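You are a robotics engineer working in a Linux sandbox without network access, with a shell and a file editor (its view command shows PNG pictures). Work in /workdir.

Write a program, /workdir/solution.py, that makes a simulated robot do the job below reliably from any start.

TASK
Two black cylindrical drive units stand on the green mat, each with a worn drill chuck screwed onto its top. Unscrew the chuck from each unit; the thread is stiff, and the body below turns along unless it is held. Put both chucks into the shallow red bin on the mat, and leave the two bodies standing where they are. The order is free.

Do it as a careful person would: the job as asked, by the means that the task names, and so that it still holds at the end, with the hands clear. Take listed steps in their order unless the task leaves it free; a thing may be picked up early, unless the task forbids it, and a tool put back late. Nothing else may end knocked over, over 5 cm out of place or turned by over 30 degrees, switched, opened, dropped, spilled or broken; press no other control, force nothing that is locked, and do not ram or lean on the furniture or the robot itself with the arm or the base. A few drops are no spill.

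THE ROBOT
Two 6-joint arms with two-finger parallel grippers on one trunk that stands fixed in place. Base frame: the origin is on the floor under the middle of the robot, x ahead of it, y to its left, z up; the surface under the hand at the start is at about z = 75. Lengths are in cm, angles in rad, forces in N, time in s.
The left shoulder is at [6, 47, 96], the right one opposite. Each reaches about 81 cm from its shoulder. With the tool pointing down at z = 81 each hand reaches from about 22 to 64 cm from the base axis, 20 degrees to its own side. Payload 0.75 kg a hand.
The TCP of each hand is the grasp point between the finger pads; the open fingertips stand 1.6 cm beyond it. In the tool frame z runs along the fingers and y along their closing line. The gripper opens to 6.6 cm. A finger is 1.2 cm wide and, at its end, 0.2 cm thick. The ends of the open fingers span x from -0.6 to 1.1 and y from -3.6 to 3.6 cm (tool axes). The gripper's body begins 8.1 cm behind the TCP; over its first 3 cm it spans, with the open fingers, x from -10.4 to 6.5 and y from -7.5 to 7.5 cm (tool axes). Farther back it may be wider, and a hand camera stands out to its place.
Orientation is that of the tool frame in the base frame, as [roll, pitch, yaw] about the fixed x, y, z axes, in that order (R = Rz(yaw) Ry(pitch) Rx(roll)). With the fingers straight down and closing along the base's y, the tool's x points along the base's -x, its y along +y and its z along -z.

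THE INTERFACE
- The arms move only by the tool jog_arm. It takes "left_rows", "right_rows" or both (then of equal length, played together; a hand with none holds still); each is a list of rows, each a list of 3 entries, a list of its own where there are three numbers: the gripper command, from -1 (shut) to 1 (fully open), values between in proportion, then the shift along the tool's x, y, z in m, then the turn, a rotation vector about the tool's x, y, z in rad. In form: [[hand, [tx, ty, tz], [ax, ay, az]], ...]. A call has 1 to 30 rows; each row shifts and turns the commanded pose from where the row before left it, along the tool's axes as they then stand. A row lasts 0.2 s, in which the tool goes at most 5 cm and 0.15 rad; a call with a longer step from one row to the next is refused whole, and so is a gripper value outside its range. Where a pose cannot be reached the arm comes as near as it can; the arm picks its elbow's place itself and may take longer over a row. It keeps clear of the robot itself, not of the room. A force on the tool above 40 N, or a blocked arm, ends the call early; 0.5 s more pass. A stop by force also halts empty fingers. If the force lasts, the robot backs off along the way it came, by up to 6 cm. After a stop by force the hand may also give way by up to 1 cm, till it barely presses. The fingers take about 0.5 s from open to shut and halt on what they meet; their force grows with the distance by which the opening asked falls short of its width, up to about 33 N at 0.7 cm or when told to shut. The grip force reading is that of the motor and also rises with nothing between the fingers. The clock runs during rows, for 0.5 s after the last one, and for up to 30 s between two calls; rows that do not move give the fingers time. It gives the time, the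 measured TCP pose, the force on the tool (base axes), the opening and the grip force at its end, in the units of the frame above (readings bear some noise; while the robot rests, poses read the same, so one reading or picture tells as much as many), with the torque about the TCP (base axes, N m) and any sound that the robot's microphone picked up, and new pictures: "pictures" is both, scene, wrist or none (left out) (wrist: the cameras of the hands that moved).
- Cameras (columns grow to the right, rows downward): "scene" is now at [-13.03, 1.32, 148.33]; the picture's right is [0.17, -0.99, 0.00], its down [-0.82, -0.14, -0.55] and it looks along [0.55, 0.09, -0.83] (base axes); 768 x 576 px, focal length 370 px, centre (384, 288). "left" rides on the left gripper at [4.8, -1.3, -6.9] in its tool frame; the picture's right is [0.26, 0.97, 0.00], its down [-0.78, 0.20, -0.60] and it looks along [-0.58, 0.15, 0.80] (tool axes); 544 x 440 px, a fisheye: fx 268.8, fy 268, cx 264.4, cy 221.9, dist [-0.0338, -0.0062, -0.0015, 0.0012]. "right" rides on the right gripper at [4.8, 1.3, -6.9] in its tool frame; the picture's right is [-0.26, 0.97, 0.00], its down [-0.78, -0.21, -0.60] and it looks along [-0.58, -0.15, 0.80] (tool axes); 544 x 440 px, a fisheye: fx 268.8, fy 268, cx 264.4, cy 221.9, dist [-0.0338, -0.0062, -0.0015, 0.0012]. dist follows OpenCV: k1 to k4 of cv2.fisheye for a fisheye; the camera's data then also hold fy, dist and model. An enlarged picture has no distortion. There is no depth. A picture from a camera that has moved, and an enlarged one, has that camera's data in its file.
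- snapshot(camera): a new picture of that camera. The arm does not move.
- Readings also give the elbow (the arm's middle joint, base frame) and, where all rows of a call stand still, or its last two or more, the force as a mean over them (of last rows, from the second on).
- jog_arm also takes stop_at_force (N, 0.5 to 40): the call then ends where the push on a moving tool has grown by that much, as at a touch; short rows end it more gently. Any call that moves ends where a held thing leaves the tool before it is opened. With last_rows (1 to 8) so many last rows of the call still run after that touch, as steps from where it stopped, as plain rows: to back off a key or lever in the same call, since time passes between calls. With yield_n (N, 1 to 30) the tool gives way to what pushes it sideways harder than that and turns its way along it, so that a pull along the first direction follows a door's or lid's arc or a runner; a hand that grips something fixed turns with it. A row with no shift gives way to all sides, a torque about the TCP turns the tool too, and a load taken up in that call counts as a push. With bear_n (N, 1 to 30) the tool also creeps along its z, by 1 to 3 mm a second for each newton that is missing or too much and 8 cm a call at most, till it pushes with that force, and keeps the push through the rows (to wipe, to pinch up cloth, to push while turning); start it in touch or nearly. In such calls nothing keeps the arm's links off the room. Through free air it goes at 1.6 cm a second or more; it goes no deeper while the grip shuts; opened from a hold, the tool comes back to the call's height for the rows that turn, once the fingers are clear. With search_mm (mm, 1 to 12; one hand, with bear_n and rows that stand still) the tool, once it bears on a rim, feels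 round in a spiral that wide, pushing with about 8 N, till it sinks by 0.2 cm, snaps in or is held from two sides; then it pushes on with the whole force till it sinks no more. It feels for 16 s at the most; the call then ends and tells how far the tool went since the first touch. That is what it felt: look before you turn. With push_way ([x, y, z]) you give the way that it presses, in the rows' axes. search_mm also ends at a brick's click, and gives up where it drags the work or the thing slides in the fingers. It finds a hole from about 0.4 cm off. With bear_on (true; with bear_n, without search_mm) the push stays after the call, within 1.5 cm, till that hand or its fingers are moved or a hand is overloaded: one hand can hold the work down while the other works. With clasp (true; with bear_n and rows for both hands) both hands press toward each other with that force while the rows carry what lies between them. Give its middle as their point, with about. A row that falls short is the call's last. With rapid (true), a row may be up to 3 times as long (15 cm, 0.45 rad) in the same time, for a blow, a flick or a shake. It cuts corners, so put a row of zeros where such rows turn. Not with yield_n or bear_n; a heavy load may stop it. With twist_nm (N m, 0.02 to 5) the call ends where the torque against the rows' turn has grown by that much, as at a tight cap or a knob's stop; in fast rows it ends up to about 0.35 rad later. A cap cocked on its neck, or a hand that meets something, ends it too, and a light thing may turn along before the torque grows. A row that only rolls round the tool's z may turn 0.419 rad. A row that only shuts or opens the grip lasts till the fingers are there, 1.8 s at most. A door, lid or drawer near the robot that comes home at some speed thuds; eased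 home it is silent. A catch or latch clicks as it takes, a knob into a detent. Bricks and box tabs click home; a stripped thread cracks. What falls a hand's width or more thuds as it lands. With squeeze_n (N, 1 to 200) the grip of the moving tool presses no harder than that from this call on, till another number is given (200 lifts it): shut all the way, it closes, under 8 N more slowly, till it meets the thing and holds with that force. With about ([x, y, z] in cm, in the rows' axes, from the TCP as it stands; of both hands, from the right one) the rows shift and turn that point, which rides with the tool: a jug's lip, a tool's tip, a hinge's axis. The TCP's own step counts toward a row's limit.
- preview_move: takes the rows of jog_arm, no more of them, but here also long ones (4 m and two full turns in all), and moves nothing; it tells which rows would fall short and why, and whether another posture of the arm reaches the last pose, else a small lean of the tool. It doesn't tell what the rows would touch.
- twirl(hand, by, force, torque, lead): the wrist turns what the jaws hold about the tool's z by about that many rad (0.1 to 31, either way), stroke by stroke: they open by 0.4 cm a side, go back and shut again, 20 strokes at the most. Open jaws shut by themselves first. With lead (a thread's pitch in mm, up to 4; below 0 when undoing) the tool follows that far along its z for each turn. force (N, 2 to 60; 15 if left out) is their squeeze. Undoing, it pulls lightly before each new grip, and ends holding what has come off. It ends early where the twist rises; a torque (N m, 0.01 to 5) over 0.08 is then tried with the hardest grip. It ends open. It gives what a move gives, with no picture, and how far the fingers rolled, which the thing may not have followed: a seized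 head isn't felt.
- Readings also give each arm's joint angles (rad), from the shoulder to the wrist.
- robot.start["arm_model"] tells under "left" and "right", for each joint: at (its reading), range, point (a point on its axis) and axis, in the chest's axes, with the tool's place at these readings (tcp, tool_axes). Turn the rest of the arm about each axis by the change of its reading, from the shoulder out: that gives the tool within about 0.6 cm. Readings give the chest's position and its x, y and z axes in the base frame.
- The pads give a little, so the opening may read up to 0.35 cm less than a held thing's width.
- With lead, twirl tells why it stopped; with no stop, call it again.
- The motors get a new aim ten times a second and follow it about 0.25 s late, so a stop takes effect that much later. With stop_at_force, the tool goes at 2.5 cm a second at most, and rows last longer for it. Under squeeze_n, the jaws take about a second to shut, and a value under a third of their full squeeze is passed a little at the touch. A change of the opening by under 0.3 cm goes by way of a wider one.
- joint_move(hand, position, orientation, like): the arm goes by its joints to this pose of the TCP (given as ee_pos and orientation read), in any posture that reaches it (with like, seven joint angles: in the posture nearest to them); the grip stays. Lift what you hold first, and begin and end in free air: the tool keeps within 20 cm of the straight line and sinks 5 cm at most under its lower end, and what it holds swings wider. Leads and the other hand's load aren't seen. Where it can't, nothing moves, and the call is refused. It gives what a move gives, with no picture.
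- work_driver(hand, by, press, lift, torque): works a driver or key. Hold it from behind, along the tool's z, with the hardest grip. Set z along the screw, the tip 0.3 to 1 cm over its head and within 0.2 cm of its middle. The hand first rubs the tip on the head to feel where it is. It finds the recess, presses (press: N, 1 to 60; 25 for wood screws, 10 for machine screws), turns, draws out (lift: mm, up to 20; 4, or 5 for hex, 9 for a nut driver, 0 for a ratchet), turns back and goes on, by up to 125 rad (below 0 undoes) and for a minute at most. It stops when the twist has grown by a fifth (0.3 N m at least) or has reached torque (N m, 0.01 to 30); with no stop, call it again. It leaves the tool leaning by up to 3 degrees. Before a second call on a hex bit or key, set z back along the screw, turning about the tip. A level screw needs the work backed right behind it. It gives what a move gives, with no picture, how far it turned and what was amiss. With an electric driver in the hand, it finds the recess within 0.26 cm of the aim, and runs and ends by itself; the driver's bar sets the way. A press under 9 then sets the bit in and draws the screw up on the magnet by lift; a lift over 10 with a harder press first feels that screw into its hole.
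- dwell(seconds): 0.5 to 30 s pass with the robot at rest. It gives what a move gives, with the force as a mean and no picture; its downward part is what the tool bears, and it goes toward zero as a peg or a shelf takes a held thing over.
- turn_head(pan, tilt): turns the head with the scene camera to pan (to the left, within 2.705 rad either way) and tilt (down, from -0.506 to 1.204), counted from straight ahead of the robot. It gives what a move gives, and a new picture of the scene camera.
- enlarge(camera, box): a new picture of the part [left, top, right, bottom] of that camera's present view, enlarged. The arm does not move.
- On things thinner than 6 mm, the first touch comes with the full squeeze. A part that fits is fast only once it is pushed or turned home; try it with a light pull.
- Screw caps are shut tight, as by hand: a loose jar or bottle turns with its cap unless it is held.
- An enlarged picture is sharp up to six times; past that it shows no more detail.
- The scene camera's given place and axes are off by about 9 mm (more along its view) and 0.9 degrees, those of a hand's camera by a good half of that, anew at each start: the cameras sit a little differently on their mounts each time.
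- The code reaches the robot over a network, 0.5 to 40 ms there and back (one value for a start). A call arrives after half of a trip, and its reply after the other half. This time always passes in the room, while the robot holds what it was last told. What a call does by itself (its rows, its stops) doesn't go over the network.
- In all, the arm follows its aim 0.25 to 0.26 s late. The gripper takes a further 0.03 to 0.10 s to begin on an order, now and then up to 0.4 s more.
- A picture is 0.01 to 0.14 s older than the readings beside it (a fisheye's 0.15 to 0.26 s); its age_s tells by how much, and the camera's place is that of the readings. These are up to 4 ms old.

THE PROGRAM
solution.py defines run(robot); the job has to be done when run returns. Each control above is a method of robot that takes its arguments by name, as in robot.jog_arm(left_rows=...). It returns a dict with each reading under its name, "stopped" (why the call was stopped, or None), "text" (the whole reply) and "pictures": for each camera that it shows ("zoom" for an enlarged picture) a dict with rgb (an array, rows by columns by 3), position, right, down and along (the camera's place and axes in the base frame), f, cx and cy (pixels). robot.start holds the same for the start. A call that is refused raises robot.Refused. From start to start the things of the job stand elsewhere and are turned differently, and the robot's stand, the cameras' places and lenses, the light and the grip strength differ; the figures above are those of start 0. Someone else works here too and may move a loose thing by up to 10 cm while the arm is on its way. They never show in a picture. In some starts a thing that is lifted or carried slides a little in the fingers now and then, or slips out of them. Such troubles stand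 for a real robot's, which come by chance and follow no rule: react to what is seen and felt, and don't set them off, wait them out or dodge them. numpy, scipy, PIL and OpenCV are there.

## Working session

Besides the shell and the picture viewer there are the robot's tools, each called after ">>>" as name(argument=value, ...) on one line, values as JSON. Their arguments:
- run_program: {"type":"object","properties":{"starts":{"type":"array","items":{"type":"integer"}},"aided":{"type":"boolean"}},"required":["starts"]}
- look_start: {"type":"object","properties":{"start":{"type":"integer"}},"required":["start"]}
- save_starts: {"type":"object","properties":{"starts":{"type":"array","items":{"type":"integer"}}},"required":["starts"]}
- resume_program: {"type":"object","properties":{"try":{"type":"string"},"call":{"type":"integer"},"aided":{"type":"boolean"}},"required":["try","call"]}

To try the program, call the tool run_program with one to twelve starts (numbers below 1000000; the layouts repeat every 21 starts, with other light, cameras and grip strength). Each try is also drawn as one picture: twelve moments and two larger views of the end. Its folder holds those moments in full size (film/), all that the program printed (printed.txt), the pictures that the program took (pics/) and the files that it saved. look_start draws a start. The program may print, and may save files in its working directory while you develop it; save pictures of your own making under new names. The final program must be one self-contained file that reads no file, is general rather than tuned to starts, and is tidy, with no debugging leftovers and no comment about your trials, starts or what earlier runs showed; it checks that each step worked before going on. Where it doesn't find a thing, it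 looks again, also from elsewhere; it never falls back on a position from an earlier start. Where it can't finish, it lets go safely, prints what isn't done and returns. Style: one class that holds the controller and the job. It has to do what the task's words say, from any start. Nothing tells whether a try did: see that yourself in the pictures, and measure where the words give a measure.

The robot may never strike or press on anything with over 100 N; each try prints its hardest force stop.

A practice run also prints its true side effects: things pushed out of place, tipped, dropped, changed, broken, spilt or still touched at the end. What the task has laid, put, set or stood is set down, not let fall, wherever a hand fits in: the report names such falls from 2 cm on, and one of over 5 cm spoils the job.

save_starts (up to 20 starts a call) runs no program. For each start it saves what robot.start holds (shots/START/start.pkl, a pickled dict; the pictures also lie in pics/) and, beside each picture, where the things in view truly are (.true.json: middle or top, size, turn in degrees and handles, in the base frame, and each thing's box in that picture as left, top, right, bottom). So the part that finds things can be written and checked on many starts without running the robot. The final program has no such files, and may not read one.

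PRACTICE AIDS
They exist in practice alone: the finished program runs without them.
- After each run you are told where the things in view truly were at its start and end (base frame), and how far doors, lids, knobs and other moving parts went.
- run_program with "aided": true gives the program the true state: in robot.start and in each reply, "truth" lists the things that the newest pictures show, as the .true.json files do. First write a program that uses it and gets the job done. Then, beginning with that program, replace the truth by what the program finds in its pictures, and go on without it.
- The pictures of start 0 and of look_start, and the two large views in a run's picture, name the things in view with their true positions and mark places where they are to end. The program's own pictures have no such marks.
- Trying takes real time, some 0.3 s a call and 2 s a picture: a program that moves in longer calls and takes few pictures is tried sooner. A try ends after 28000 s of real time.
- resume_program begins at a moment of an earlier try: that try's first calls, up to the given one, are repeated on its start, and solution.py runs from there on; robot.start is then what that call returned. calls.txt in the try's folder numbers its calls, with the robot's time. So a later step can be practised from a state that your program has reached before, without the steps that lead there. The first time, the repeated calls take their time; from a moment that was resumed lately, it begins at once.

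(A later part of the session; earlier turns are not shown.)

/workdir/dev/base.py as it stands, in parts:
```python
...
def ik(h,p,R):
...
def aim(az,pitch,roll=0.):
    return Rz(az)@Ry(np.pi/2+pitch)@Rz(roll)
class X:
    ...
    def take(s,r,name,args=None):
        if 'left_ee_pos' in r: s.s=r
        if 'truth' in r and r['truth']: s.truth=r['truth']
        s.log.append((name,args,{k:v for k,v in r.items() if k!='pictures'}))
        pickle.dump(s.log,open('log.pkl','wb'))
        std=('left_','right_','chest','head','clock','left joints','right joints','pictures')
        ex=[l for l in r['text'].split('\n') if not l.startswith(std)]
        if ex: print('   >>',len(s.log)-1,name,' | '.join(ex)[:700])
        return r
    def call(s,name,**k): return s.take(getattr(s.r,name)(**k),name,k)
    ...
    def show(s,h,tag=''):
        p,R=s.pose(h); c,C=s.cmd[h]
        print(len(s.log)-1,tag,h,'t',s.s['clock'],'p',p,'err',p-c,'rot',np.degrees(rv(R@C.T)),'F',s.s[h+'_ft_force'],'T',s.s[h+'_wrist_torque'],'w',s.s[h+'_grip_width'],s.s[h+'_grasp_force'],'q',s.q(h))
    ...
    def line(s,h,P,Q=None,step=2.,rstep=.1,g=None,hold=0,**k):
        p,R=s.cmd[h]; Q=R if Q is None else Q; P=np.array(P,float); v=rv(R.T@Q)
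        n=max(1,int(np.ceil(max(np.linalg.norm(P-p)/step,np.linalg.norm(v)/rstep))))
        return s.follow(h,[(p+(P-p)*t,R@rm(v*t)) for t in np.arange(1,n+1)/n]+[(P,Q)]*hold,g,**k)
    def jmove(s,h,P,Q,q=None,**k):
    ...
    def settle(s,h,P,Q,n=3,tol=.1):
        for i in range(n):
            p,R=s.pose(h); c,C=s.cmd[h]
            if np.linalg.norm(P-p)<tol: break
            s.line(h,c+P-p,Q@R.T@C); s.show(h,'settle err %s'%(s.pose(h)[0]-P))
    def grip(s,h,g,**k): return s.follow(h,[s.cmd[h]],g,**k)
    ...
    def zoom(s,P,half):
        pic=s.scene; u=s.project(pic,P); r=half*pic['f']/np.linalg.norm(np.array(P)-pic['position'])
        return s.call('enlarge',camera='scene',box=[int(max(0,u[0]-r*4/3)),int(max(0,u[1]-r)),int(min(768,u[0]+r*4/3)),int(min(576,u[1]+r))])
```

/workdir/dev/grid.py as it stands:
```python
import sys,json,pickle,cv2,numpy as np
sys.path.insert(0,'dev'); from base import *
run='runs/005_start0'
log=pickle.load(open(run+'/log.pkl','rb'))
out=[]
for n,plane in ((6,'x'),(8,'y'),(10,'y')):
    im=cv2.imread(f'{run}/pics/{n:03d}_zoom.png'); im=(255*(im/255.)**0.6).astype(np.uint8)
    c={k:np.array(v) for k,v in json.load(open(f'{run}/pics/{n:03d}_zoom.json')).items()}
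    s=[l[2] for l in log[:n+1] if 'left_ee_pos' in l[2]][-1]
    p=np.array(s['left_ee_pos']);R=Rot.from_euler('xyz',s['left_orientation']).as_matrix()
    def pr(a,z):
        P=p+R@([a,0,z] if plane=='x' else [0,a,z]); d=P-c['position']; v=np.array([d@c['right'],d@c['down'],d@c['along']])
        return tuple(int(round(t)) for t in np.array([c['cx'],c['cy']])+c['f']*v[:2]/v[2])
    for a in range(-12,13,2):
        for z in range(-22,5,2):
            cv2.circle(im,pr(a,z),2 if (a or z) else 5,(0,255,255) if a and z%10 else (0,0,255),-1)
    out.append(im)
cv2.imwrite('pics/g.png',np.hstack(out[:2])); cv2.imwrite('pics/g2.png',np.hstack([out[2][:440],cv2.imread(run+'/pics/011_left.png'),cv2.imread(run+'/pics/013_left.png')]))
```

```bash
cd /workdir; sed -i "s/for n,plane in ((6,'x'),(8,'y'),(10,'y')):/for n,m,plane in ((6,7,'x'),(8,10,'y'),(10,12,'y')):/; s/{n:03d}/{m:03d}/g; s/013_left/015_left/; s/011_left/013_left/" dev/grid.py; python3 dev/grid.py
```

```text
(no output)
```

View /workdir/pics/g.png

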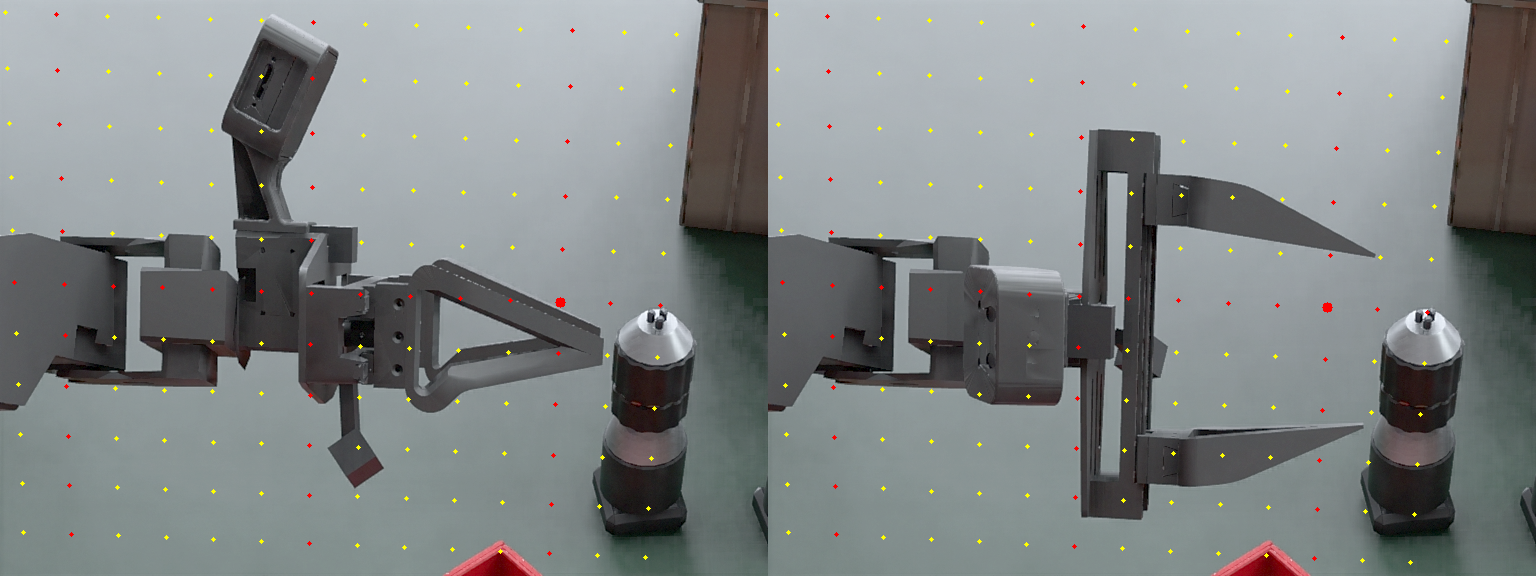

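View /workdir/pics/g2.png

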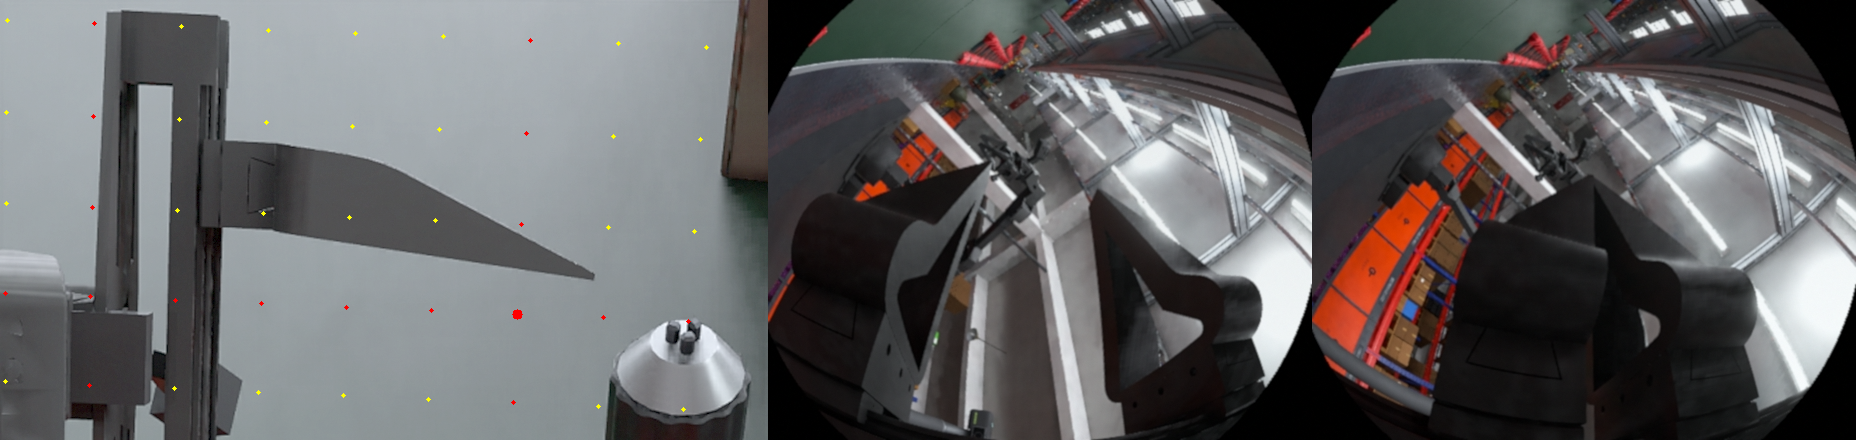

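```bash
cd /workdir; cat > dev/prof.py <<'EOF'
import sys,json,cv2,numpy as np
f='runs/004_start0/pics/001_zoom'
im=cv2.imread(f+'.png'); im=(255*(im/255.)**0.55).astype(np.uint8)
c={k:np.array(v) for k,v in json.load(open(f+'.json')).items()}
def pr(P):
    d=P-c['position']; v=np.stack([d@c['right'],d@c['down'],d@c['along']],-1)
    return np.array([c['cx'],c['cy']])+c['f']*v[...,:2]/v[...,2:]
top=pr(np.array([59.9,4.7,88.6])); off=np.array([277,150])-top; print(off)
S=2.5
big=cv2.resize(im,None,fx=S,fy=S,interpolation=cv2.INTER_CUBIC); raw=big.copy()
a=np.linspace(0,2*np.pi,40)
for z,r in [(1.1,2.25),(5.0,2.25),(5.0,2.15),(7.2,1.3),(7.4,1.95),(8.9,2.0),(11.6,2.1),(11.6,1.9),(13.0,.7)]:
    P=np.c_[59.9+r*np.cos(a),4.7+r*np.sin(a),0*a+75+z]
    for u in (pr(P)+off)*S: cv2.circle(big,tuple(int(t) for t in u),1,(0,255,255),-1)
y=np.radians(-162)
for z in (0,1.1):
  P=np.array([[59.9+2.3*np.sqrt(2)*np.cos(y+np.pi/4+k*np.pi/2),4.7+2.3*np.sqrt(2)*np.sin(y+np.pi/4+k*np.pi/2),75+z] for k in range(4)])
  cv2.polylines(big,[((pr(P)+off)*S).astype(np.int32)],True,(0,0,255),1)
cv2.imwrite('pics/g.png',np.hstack([raw[320:1220,400:900],big[320:1220,400:900]]))
EOF
python3 dev/prof.py
```

```text
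[-8.20505734 33.50736554]
```

View /workdir/pics/g.png

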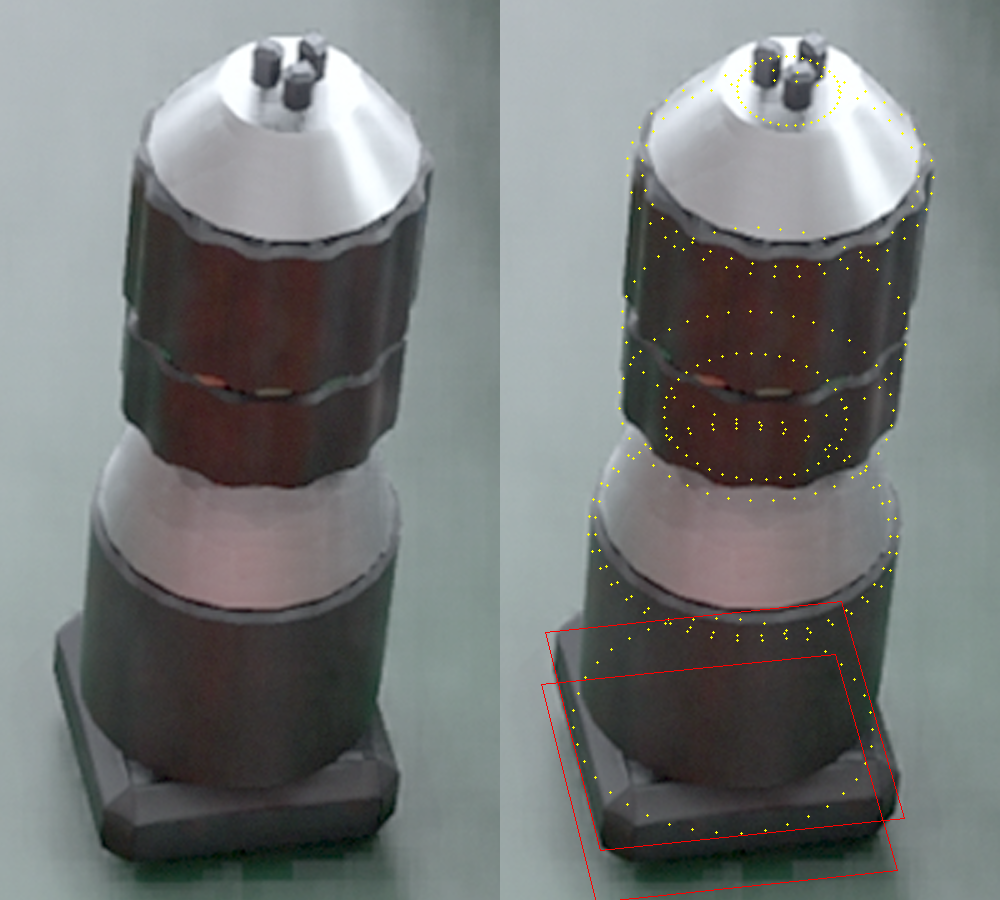

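```bash
cd /workdir; python3 - <<'EOF'
s=open('dev/base.py').read()
s=s.replace("""        s.log.append((name,args,{k:v for k,v in r.items() if k!='pictures'}))
""","""        pics={}
        for c,p in (r.get('pictures') or {}).items():
            fn='p%03d_%s.png'%(len(s.log),c); cv2.imwrite(fn,p['rgb'][:,:,::-1]); pics[c]={k:v for k,v in p.items() if k!='rgb'}; pics[c]['file']=fn
            if c=='scene': s.scene=p
        s.log.append((name,args,{**r,'pictures':pics}))
""")
s+='''    def tr(s):
        s.call('snapshot',camera='scene')
        print('   truth',[(t['name'][:5],t['centre'],t['yaw'],t['tilt']) for t in s.truth if t['name']!='parts bin'])
'''
open('dev/base.py','w').write(s)
EOF
cat > dev/m.py <<'EOF'
import sys,cv2,numpy as np,glob
# montage: out cols height gamma files...
cols,H,g=int(sys.argv[1]),int(sys.argv[2]),float(sys.argv[3])
ims=[]
for f in sys.argv[4:]:
    im=cv2.imread(f); im=(255*(im/255.)**g).astype(np.uint8); W=H*4//3
    k=min(H/im.shape[0],W/im.shape[1]); im=cv2.resize(im,None,fx=k,fy=k,interpolation=cv2.INTER_AREA)
    c=np.zeros((H,W,3),np.uint8); c[:im.shape[0],:im.shape[1]]=im[:H,:W]
    cv2.putText(c,'/'.join(f.split('/')[1:])[-28:],(4,14),0,.45,(0,255,255),1); ims.append(c)
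while len(ims)%cols: ims.append(0*ims[0])
cv2.imwrite('pics/g.png',np.vstack([np.hstack(ims[i:i+cols]) for i in range(0,len(ims),cols)]))
EOF
cat > dev/e2.py <<'EOF'
def run(robot):
    x=X(robot); h='right'
    U=np.array([59.8,-4.4,75.]); R=aim(np.radians(45),np.radians(28)); P=U+[0,0,3.9]
    z=R[:,2]; back=np.array([z[0],z[1],0]); back/=np.linalg.norm(back)
    print(ik(h,P,R),ik(h,P-12*z,R))
    x.jmove(h,P-14*z+[0,0,5],R); x.show(h)
    x.line(h,P-12*z,R); x.show(h); x.settle(h,P-12*z,R,1); x.call('snapshot',camera=h)
    x.line(h,x.cmd[h][0]+6*z); x.show(h); x.settle(h,P-6*z,R,2); x.call('snapshot',camera=h)
    x.zoom(P-4*z,14)
    x.line(h,x.cmd[h][0]+6*z,step=1); x.show(h); x.settle(h,P,R,2); x.call('snapshot',camera=h)
    x.zoom(P-4*z+[0,0,4],12); x.tr()
    x.grip(h,-1); x.show(h); x.call('snapshot',camera=h); x.tr()
    x.line(h,x.cmd[h][0]+[0,0,3],step=.5); x.show(h); x.tr()
    x.line(h,x.cmd[h][0]+[0,0,4],step=1); x.show(h); x.tr();x.call('snapshot',camera=h)
EOF
cat dev/base.py dev/e2.py > solution.py
```

```text
(no output)
```

>>> run_program(starts=[0], aided=true)

```text
start 0: the program ran to its end; ended at 17 s after 23 calls; force stops 0; side effects: none; picture: runs/006_start0/film.png
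truly, at the start (base frame, cm): drive unit middle [59.9, 4.7, 78.6], turned -162.0 degrees; keyless chuck middle [59.9, 4.7, 85.5], turned -162.0 degrees; parts bin middle [39.7, 8.3, 77.3], turned -131.0 degrees; drive unit middle [59.8, -4.4, 78.6], turned -159.0 degrees; keyless chuck middle [59.8, -4.4, 85.5], turned -159.0 degrees
truly, at the end (base frame, cm): drive unit middle [59.9, 4.7, 78.6], turned -162.0 degrees; keyless chuck middle [59.9, 4.7, 85.5], turned -162.0 degrees; parts bin middle [39.7, 8.3, 77.3], turned -131.0 degrees; drive unit middle [63.8, -2.3, 78.6], turned -157.0 degrees; keyless chuck middle [63.8, -2.3, 85.5], turned -157.0 degrees; parts tray middle [100.0, -15.0, 83.0], turned 90.0 degrees
 p [56.16 -8.   81.76] err [0.11 0.12 0.45] rot [ 0.11 -0.11 -0.36] F [-0.1, 0.1, 4.5] T [-0.22, 0.11, -0.03] w 6.59 0.2 q [ 0.61  0.79  1.6  -0.44 -0.35  0.33]
   >> 8 snapshot taken
   >> 9 enlarge 5.43 times; it has an f, cx and cy of its own
10  right t 10.6 p [59.7  -4.33 79.04] err [-0.1   0.04  0.54] rot [ 0.15 -0.07 -0.03] F [-17.5, -14.9, 9.9] T [0.37, -0.12, 0.26] w 6.59 0.2 q [ 0.63  0.98  1.29 -0.57 -0.25  0.48]
11 settle err [-0.14  0.1  -0.37] right t 11.4 p [59.66 -4.3  78.53] err [-0.24  0.14  0.17] rot [-0.09  0.11  0.19] F [-13.0, -10.4, 9.3] T [-0.26, 0.18, -0.18] w 6.59 0.0 q [ 0.63  0.99  1.29 -0.59 -0.25  0.5 ]
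12 settle err [-0.11  0.1  -0.36] right t 12.1 p [59.69 -4.3  78.54] err [-0.35  0.24 -0.19] rot [-0.19  0.58  0.17] F [-14.6, -12.8, 7.2] T [0.31, -0.11, 0.17] w 6.59 0.0 q [ 0.63  0.99  1.29 -0.59 -0.25  0.51]
   >> 13 snapshot taken
   >> 14 enlarge 6.14 times; it has an f, cx and cy of its own
   >> 15 snapshot taken
   truth [('drive', [59.9, 4.7, 78.6], -162.0, 0), ('keyle', [59.9, 4.7, 85.5], -162.0, 0), ('drive', [62.9, -2.2, 78.6], -170.0, 0), ('keyle', [62.9, -2.2, 85.5], -170.0, 0), ('parts', [100.0, -15.0, 83.0], 90.0, 0)]
16  right t 13.5 p [59.83 -4.33 78.7 ] err [-0.21  0.21 -0.03] rot [0.11 0.31 0.05] F [-10.1, -7.7, 7.5] T [-0.01, 0.02, -0.03] w 0.02 25.1 q [ 0.63  0.99  1.28 -0.58 -0.25  0.5 ]
   >> 17 snapshot taken
   >> 18 snapshot taken
   truth [('drive', [59.9, 4.7, 78.6], -162.0, 0), ('keyle', [59.9, 4.7, 85.5], -162.0, 0), ('drive', [63.8, -2.3, 78.6], -157.0, 0), ('keyle', [63.8, -2.3, 85.5], -157.0, 0), ('parts', [100.0, -15.0, 83.0], 90.0, 0)]
19  right t 15.4 p [59.6  -4.49 79.41] err [-0.44  0.05 -2.32] rot [-0.63  1.51  0.2 ] F [12.1, 12.7, -14.3] T [0.27, -0.12, 0.11] w 0.02 24.9 q [ 0.63  0.96  1.3  -0.69 -0.22  0.61]
   >> 20 snapshot taken
   truth [('drive', [59.9, 4.7, 78.6], -162.0, 0), ('keyle', [59.9, 4.7, 85.5], -162.0, 0), ('drive', [63.8, -2.3, 78.6], -157.0, 0), ('keyle', [63.8, -2.3, 85.5], -157.0, 0), ('parts', [100.0, -15.0, 83.0], 90.0, 0)]
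21  right t 17.0 p [59.69 -4.43 83.41] err [-0.35  0.11 -2.32] rot [-0.61  1.53  0.02] F [9.7, 9.6, -13.2] T [0.29, -0.06, 0.21] w 0.02 25.1 q [ 0.63  0.88  1.31 -0.95 -0.17  0.88]
   >> 22 snapshot taken
   truth [('drive', [59.9, 4.7, 78.6], -162.0, 0), ('keyle', [59.9, 4.7, 85.5], -162.0, 0), ('drive', [63.8, -2.3, 78.6], -157.0, 0), ('keyle', [63.8, -2.3, 85.5], -157.0, 0), ('parts', [100.0, -15.0, 83.0], 90.0, 0)]
   >> 23 snapshot taken
```

```bash
cd /workdir; r=runs/006_start0; head -9 $r/printed.txt; python3 dev/m.py 3 440 0.7 $r/p005_right.png $r/p008_right.png $r/p009_zoom.png $r/p013_right.png $r/p014_zoom.png $r/p017_right.png
```

```text
[array([ 0.63,  0.98,  1.29,  2.56,  0.25, -2.64]), array([ 0.63,  0.98,  1.29, -0.59, -0.25,  0.5 ])] [array([ 0.59,  0.6 ,  1.86,  2.72,  0.43, -2.85]), array([ 0.59,  0.6 ,  1.86, -0.42, -0.43,  0.3 ])]
1  right t 3.5 p [ 51.23 -12.92  91.35] err [0.17 0.22 0.88] rot [ 0.59 -0.38 -0.34] F [1.2, 3.2, 5.5] T [-0.17, 0.15, -0.13] w 6.59 0.1 q [ 0.58  0.41  1.92 -0.58 -0.33  0.46]
2  right t 4.9 p [ 52.17 -12.1   84.74] err [-0.14 -0.21  0.21] rot [ 0.18  0.42 -0.29] F [-10.1, -9.0, 6.7] T [-0.33, 0.18, -0.06] w 6.59 0.0 q [ 0.59  0.59  1.87 -0.43 -0.43  0.31]
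3 settle err [ 0.04  0.04 -0.01] right t 5.6 p [ 52.35 -11.85  84.52] err [-0.1  -0.17  0.19] rot [ 0.29  0.71 -0.37] F [-11.6, -9.0, 7.3] T [-0.26, 0.22, -0.08] w 6.59 0.0 q [ 0.59  0.61  1.86 -0.43 -0.43  0.3 ]
   >> 4 snapshot taken
5  right t 7.0 p [56.1  -8.1  81.87] err [-0.09 -0.16  0.36] rot [ 0.44  0.37 -0.17] F [-12.7, -11.1, 6.8] T [0.29, -0.16, 0.07] w 6.59 0.0 q [ 0.61  0.79  1.6  -0.46 -0.36  0.35]
6 settle err [0.1  0.14 0.04] right t 7.8 p [56.15 -8.01 81.76] err [ 0.   -0.03  0.4 ] rot [ 0.27  0.21 -0.19] F [-8.8, -8.4, 6.9] T [0.19, -0.21, 0.17] w 6.59 0.0 q [ 0.61  0.79  1.6  -0.44 -0.35  0.33]
7 settle err [0.11 0.15 0.04] right t 8.5 p [56.16 -8.   81.76] err [0.11 0.12 0.45] rot [ 0.11 -0.11 -0.36] F [-0.1, 0.1, 4.5] T [-0.22, 0.11, -0.03] w 6.59 0.2 q [ 0.61  0.79  1.6  -0.44 -0.35  0.33]
   >> 8 snapshot taken[ WARN:0@0.018] global loadsave.cpp:275 findDecoder imread_('runs/006_start0/p005_right.png'): can't open/read file: check file path/integrity
Traceback (most recent call last):
  File "/workdir/dev/m.py", line 6, in <module>
    im=cv2.imread(f); im=(255*(im/255.)**g).astype(np.uint8); W=H*4//3
                               ~~^~~~~
TypeError: unsupported operand type(s) for /: 'NoneType' and 'float'
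```

View /workdir/pics/g.png

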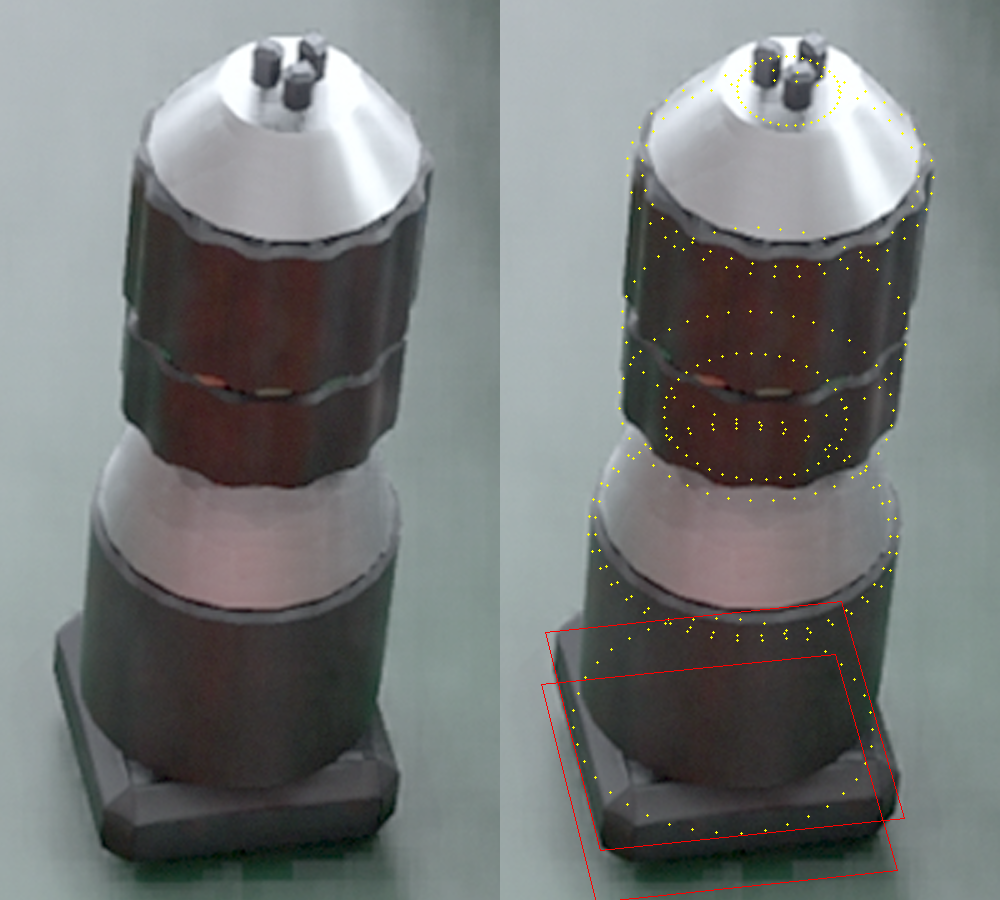

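```bash
cd /workdir; r=runs/006_start0; python3 dev/m.py 3 440 0.7 $r/p004_right.png $r/p008_right.png $r/p009_zoom.png $r/p013_right.png $r/p014_zoom.png $r/p017_right.png
```

```text
(no output)
```

View /workdir/pics/g.png

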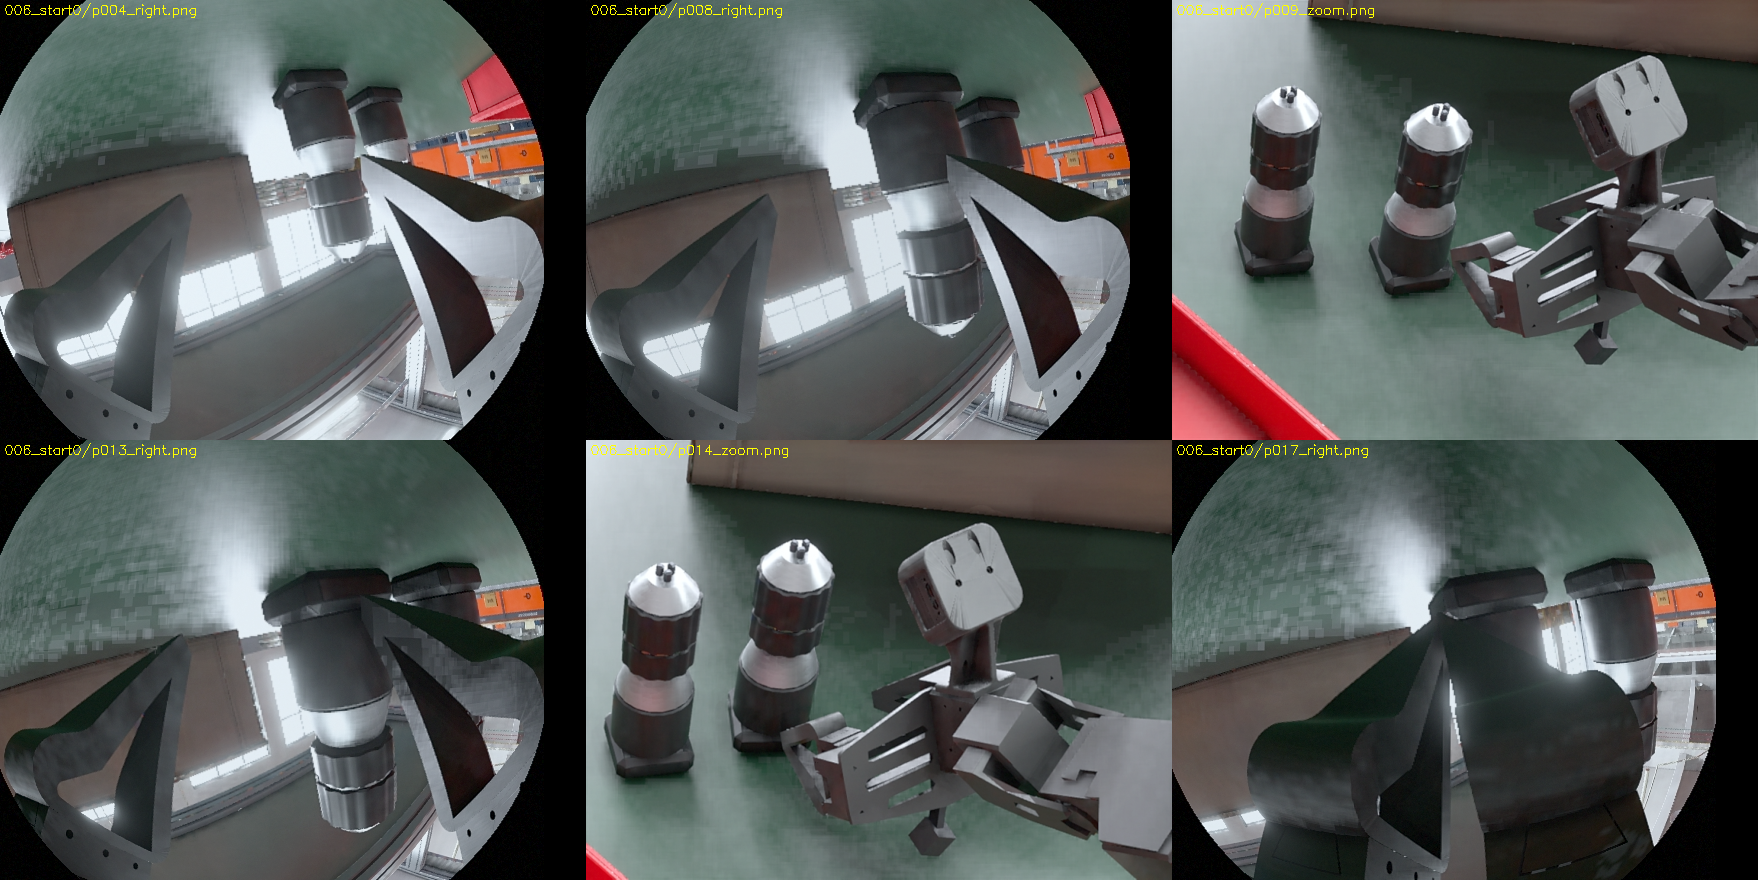

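```bash
cd /workdir; python3 - <<'EOF'
import pickle,cv2,numpy as np
ims=[]
for i in range(12):
    s=pickle.load(open(f'shots/{i}/start.pkl','rb'))
    p=s['pictures']['right']
    print(i,p['f'],p['fy'],p['cx'],p['cy'],p['dist'],s['pictures']['left']['f'],s['pictures']['left']['cx'], s['right_grip_width'])
    im=p['rgb'][:,:,::-1]; im=(255*(im/255.)**0.7).astype(np.uint8).copy()
    for u in ((183,195),(361,156),(385,197),(152,412)): cv2.circle(im,u,2,(0,255,255),-1)
    ims.append(im[110:])
cv2.imwrite('pics/g.png',np.vstack([np.hstack(ims[k:k+3]) for k in (0,3,6,9)]))
EOF
```

```text
0 268.8 268.0 264.4 221.9 [-0.0338 -0.0062 -0.0015  0.0012] 268.8 264.4 6.59
1 268.8 268.0 264.4 221.9 [-0.0338 -0.0062 -0.0015  0.0012] 268.8 264.4 6.59
2 268.8 268.0 264.4 221.9 [-0.0338 -0.0062 -0.0015  0.0012] 268.8 264.4 6.61
3 268.8 268.0 264.4 221.9 [-0.0338 -0.0062 -0.0015  0.0012] 268.8 264.4 6.58
4 268.8 268.0 264.4 221.9 [-0.0338 -0.0062 -0.0015  0.0012] 268.8 264.4 6.57
5 268.8 268.0 264.4 221.9 [-0.0338 -0.0062 -0.0015  0.0012] 268.8 264.4 6.59
6 268.8 268.0 264.4 221.9 [-0.0338 -0.0062 -0.0015  0.0012] 268.8 264.4 6.6
7 268.8 268.0 264.4 221.9 [-0.0338 -0.0062 -0.0015  0.0012] 268.8 264.4 6.62
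8 268.8 268.0 264.4 221.9 [-0.0338 -0.0062 -0.0015  0.0012] 268.8 264.4 6.57
9 268.8 268.0 264.4 221.9 [-0.0338 -0.0062 -0.0015  0.0012] 268.8 264.4 6.6
10 268.8 268.0 264.4 221.9 [-0.0338 -0.0062 -0.0015  0.0012] 268.8 264.4 6.6
11 268.8 268.0 264.4 221.9 [-0.0338 -0.0062 -0.0015  0.0012] 268.8 264.4 6.59
```

View /workdir/pics/g.png

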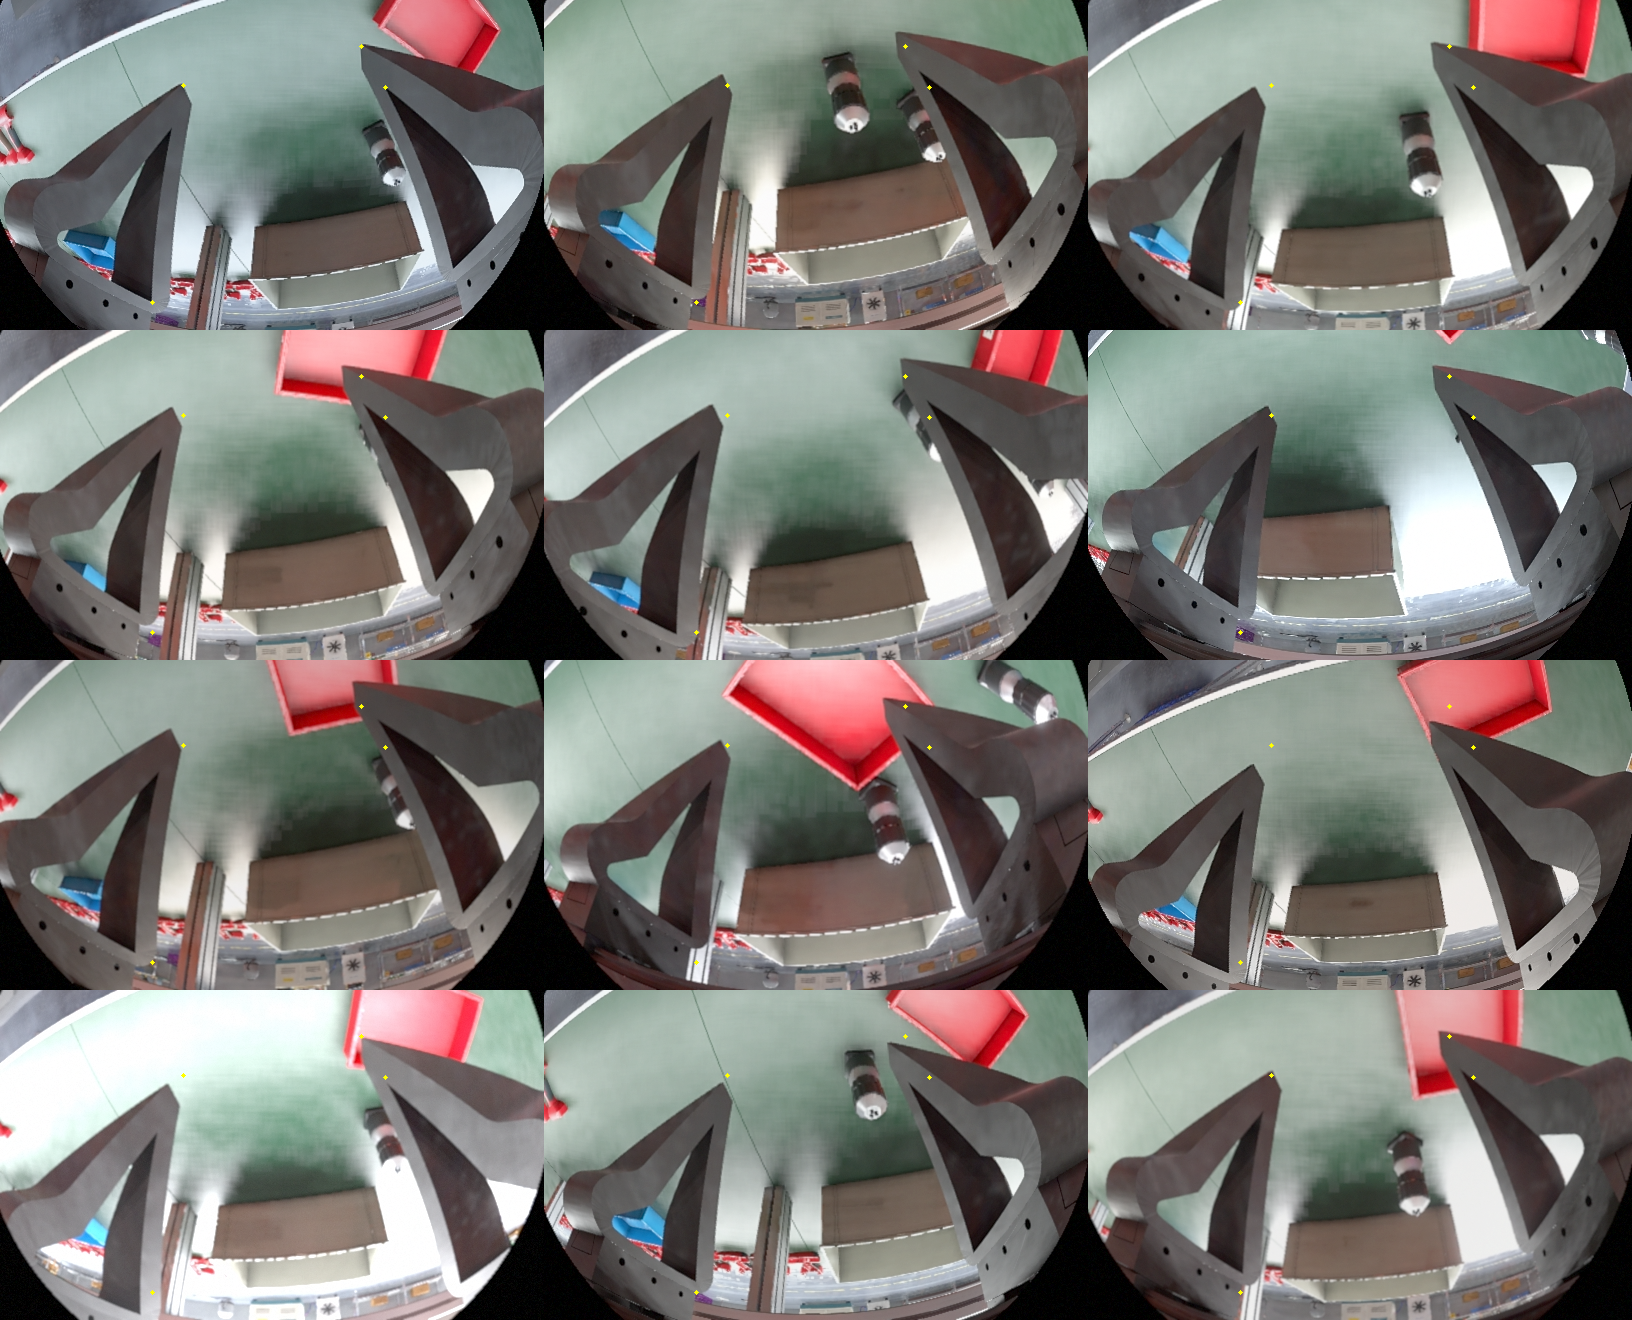

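```bash
cd /workdir; cat > dev/vis0.py <<'EOF'
import numpy as np,cv2,pickle
from scipy.spatial.transform import Rotation as Rot
def axes(p): return np.array([p['right'],p['down'],p['along']])
def lens(p,v):
    v=np.asarray(v,float)
    if 'dist' not in p: return np.array([p['cx'],p['cy']])+p['f']*v[...,:2]/v[...,2:]
    r=np.hypot(v[...,0],v[...,1])+1e-9; t=np.arctan2(r,v[...,2]); k=p['dist']; t2=t*t
    d=t*(1+t2*(k[0]+t2*(k[1]+t2*(k[2]+t2*k[3]))))/r
    return np.stack([p['cx']+p['f']*d*v[...,0],p['cy']+p['fy']*d*v[...,1]],-1)
def ray(p,u):
    u=np.asarray(u,float); x=(u[...,0]-p['cx'])/p['f']; y=(u[...,1]-p['cy'])/p.get('fy',p['f'])
    if 'dist' not in p:
        v=np.stack([x,y,np.ones_like(x)],-1); return v/np.linalg.norm(v,axis=-1,keepdims=True)
    d=np.hypot(x,y)+1e-9; t=d.copy(); k=p['dist']
    for _ in range(8): t2=t*t; t=d/(1+t2*(k[0]+t2*(k[1]+t2*(k[2]+t2*k[3]))))
    return np.stack([np.sin(t)*x/d,np.sin(t)*y/d,np.cos(t)],-1)
def mount(s,h,p=None):
    p=p or s['pictures'][h]; R=Rot.from_euler('xyz',s[h+'_orientation']).as_matrix()
    return R.T@(p['position']-np.array(s[h+'_ee_pos'])),axes(p)@R
EOF
python3 - <<'EOF'
import sys; sys.path.insert(0,'dev'); from vis0 import *
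np.set_printoptions(precision=4,suppress=True)
for h in ('left','right'):
    M=[mount(pickle.load(open(f'shots/{i}/start.pkl','rb')),h) for i in range(21)]
    print(h,np.mean([m[0] for m in M],0),np.std([m[0] for m in M],0)); print(np.mean([m[1] for m in M],0))
out=[]
for i,h in ((1,'right'),(3,'left')):
    s=pickle.load(open(f'shots/{i}/start.pkl','rb')); p=s['pictures'][h]; c,A=mount(s,h)
    im=(255*(p['rgb'][:,:,::-1]/255.)**.7).astype(np.uint8); S=3
    im=cv2.resize(im,None,fx=S,fy=S,interpolation=cv2.INTER_CUBIC)
    for sg in (1,-1):
        for P in ([.85,3.3*sg,1.6],[-.35,3.3*sg,1.6],[0.25,3.3*sg,0]):
            u=(lens(p,A@(np.array(P)-c))+.5)*S; cv2.circle(im,tuple(int(t) for t in u),3,(0,255,255),-1)
    out.append(im[110*S:310*S,60*S:480*S])
cv2.imwrite('pics/g.png',np.vstack(out))
EOF
```

```text
left [ 4.788  -1.2745 -6.8997] [0.0223 0.0236 0.018 ]
[[ 0.2562  0.9666  0.    ]
 [-0.7756  0.2056 -0.5968]
 [-0.5769  0.1529  0.8024]]
right [ 4.7794  1.2512 -6.9718] [0.0241 0.0273 0.0177]
[[-0.2558  0.9667  0.0001]
 [-0.7759 -0.2052 -0.5966]
 [-0.5767 -0.1526  0.8026]]
```

View /workdir/pics/g.png

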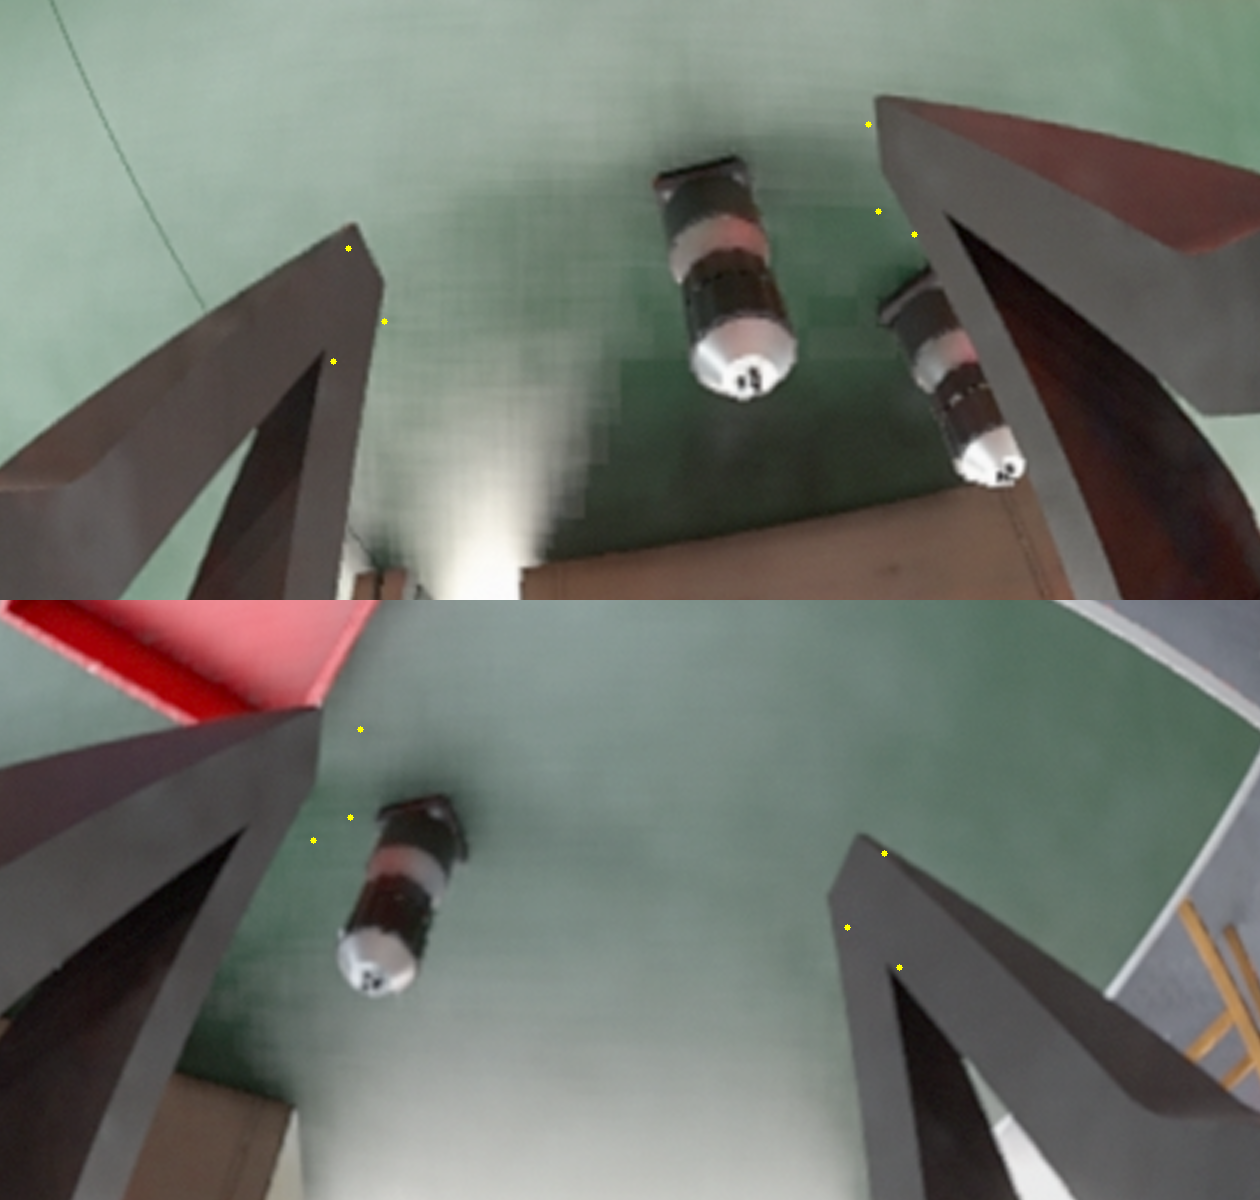

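```bash
cd /workdir; cat > dev/e3.py <<'EOF'
def hzoom(x,h,P,half):
    pic=x.call('snapshot',camera=h)['pictures'][h]
    v=axes(pic)@(np.array(P)-pic['position']); u=lens(pic,v); r=half*pic['f']/np.linalg.norm(v)
    x.call('enlarge',camera=h,box=[int(max(0,u[0]-r)),int(max(0,u[1]-r)),int(min(544,u[0]+r)),int(min(440,u[1]+r))])
def run(robot):
    x=X(robot); h='right'
    U=np.array([x.truth[0]['centre'][0],x.truth[0]['centre'][1],75.])
    U=min([np.array(t['centre'][:2]+[75.]) for t in x.truth if t['name']=='drive unit'],key=lambda u:u[1])
    R=aim(np.radians(20),np.radians(38)); P=U+[0,0,3.9]
    z=R[:,2]; back=np.array([z[0],z[1],0]); back/=np.linalg.norm(back)
    x.jmove(h,U-16*back+[0,0,14],R); x.show(h)
    x.line(h,U-16*back+[0,0,7],R); x.show(h); hzoom(x,h,U+[0,0,7],10)
    x.line(h,U-10*back+[0,0,7],R); x.show(h); hzoom(x,h,U+[0,0,7],9)
    x.line(h,U-10*back+[0,0,22],R); x.show(h); 
    x.line(h,U+[0,0,20],aim(np.radians(35),np.radians(80))); x.show(h); hzoom(x,h,U+[0,0,9],7)
    x.line(h,U+[0,0,17],aim(np.radians(35),np.radians(88))); x.show(h); hzoom(x,h,U+[0,0,9],7)
EOF
cat dev/base.py dev/vis0.py dev/e3.py > solution.py
```

```text
(no output)
```

>>> run_program(starts=[1], aided=true)

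```text
start 1: the program ran to its end; ended at 12 s after 14 calls; force stops 0; side effects: none; picture: runs/007_start1/film.png
truly, at the start (base frame, cm): drive unit middle [52.1, -17.0, 78.6], turned -87.0 degrees; keyless chuck middle [52.1, -17.0, 85.5], turned -87.0 degrees; parts bin middle [34.1, 3.5, 77.2], turned 86.0 degrees; drive unit middle [61.3, -5.5, 78.6], turned 35.0 degrees; keyless chuck middle [61.3, -5.5, 85.5], turned 35.0 degrees
truly, at the end (base frame, cm): drive unit middle [52.1, -17.0, 78.6], turned -87.0 degrees; keyless chuck middle [52.1, -17.0, 85.5], turned -87.0 degrees; parts bin middle [34.1, 3.5, 77.2], turned 86.0 degrees; drive unit middle [61.3, -5.5, 78.6], turned 35.0 degrees; keyless chuck middle [61.3, -5.5, 85.5], turned 35.0 degrees
1  right t 4.3 p [ 37.15 -22.17  88.66] err [ 0.09  0.3  -0.34] rot [-0.29  0.42  0.38] F [10.5, 9.8, -7.1] T [0.03, 0.33, 0.26] w 6.59 0.1 q [ 0.87  0.07  2.45  1.11 -0.45 -0.73]
2  right t 5.6 p [ 37.29 -22.12  82.71] err [0.23 0.35 0.71] rot [ 0.59 -0.54 -0.  ] F [3.1, 2.7, 6.9] T [-0.06, 0.44, 0.02] w 6.59 0.0 q [ 0.87  0.3   2.47  0.74 -0.62 -0.3 ]
   >> 3 snapshot taken
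   >> 4 enlarge 2.03 times; it has an f, cx and cy of its own
5  right t 6.8 p [ 42.59 -20.52  82.35] err [-0.11 -0.1   0.35] rot [ 0.26 -0.36 -0.21] F [-9.6, -7.3, 5.7] T [0.11, -0.33, -0.26] w 6.59 0.1 q [ 0.77  0.39  2.29  0.71 -0.52 -0.37]
   >> 6 snapshot taken
   >> 7 enlarge 1.62 times; it has an f, cx and cy of its own
8  right t 9.1 p [ 42.53 -20.56  95.7 ] err [-0.17 -0.14 -1.3 ] rot [-1.04  0.87  0.17] F [0.2, -2.3, -8.6] T [0.23, 0.06, 0.42] w 6.59 0.0 q [ 0.77  0.01  2.19  1.87 -0.34 -1.63]
   >> 9 jog_arm right hand out of reach, approached as far as the arm can: row 7 (row 7: joint 4, 6 at its end (1 is at the shoulder); short by 0.7 cm and 0.07 rad)
9  right t 11.0 p [ 50.03 -17.49  95.49] err [-2.07 -0.49  0.49] rot [ 2.11 -8.69 -2.97] F [-16.5, -10.2, -5.0] T [0.18, -0.39, 0.03] w 6.59 0.2 q [ 0.62  0.41  1.38  3.06 -1.03 -3.06]
   >> 10 snapshot taken
   >> 11 enlarge 1.71 times; it has an f, cx and cy of its own
12  right t 12.0 p [ 50.45 -17.32  92.57] err [-1.65 -0.32  0.57] rot [ 1.54 -9.17 -3.12] F [-17.6, -11.9, -3.9] T [0.27, -0.29, 0.01] w 6.59 0.0 q [ 0.62  0.54  1.25  3.06 -1.18 -3.06]
   >> 13 snapshot taken
   >> 14 enlarge 1.64 times; it has an f, cx and cy of its own
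```

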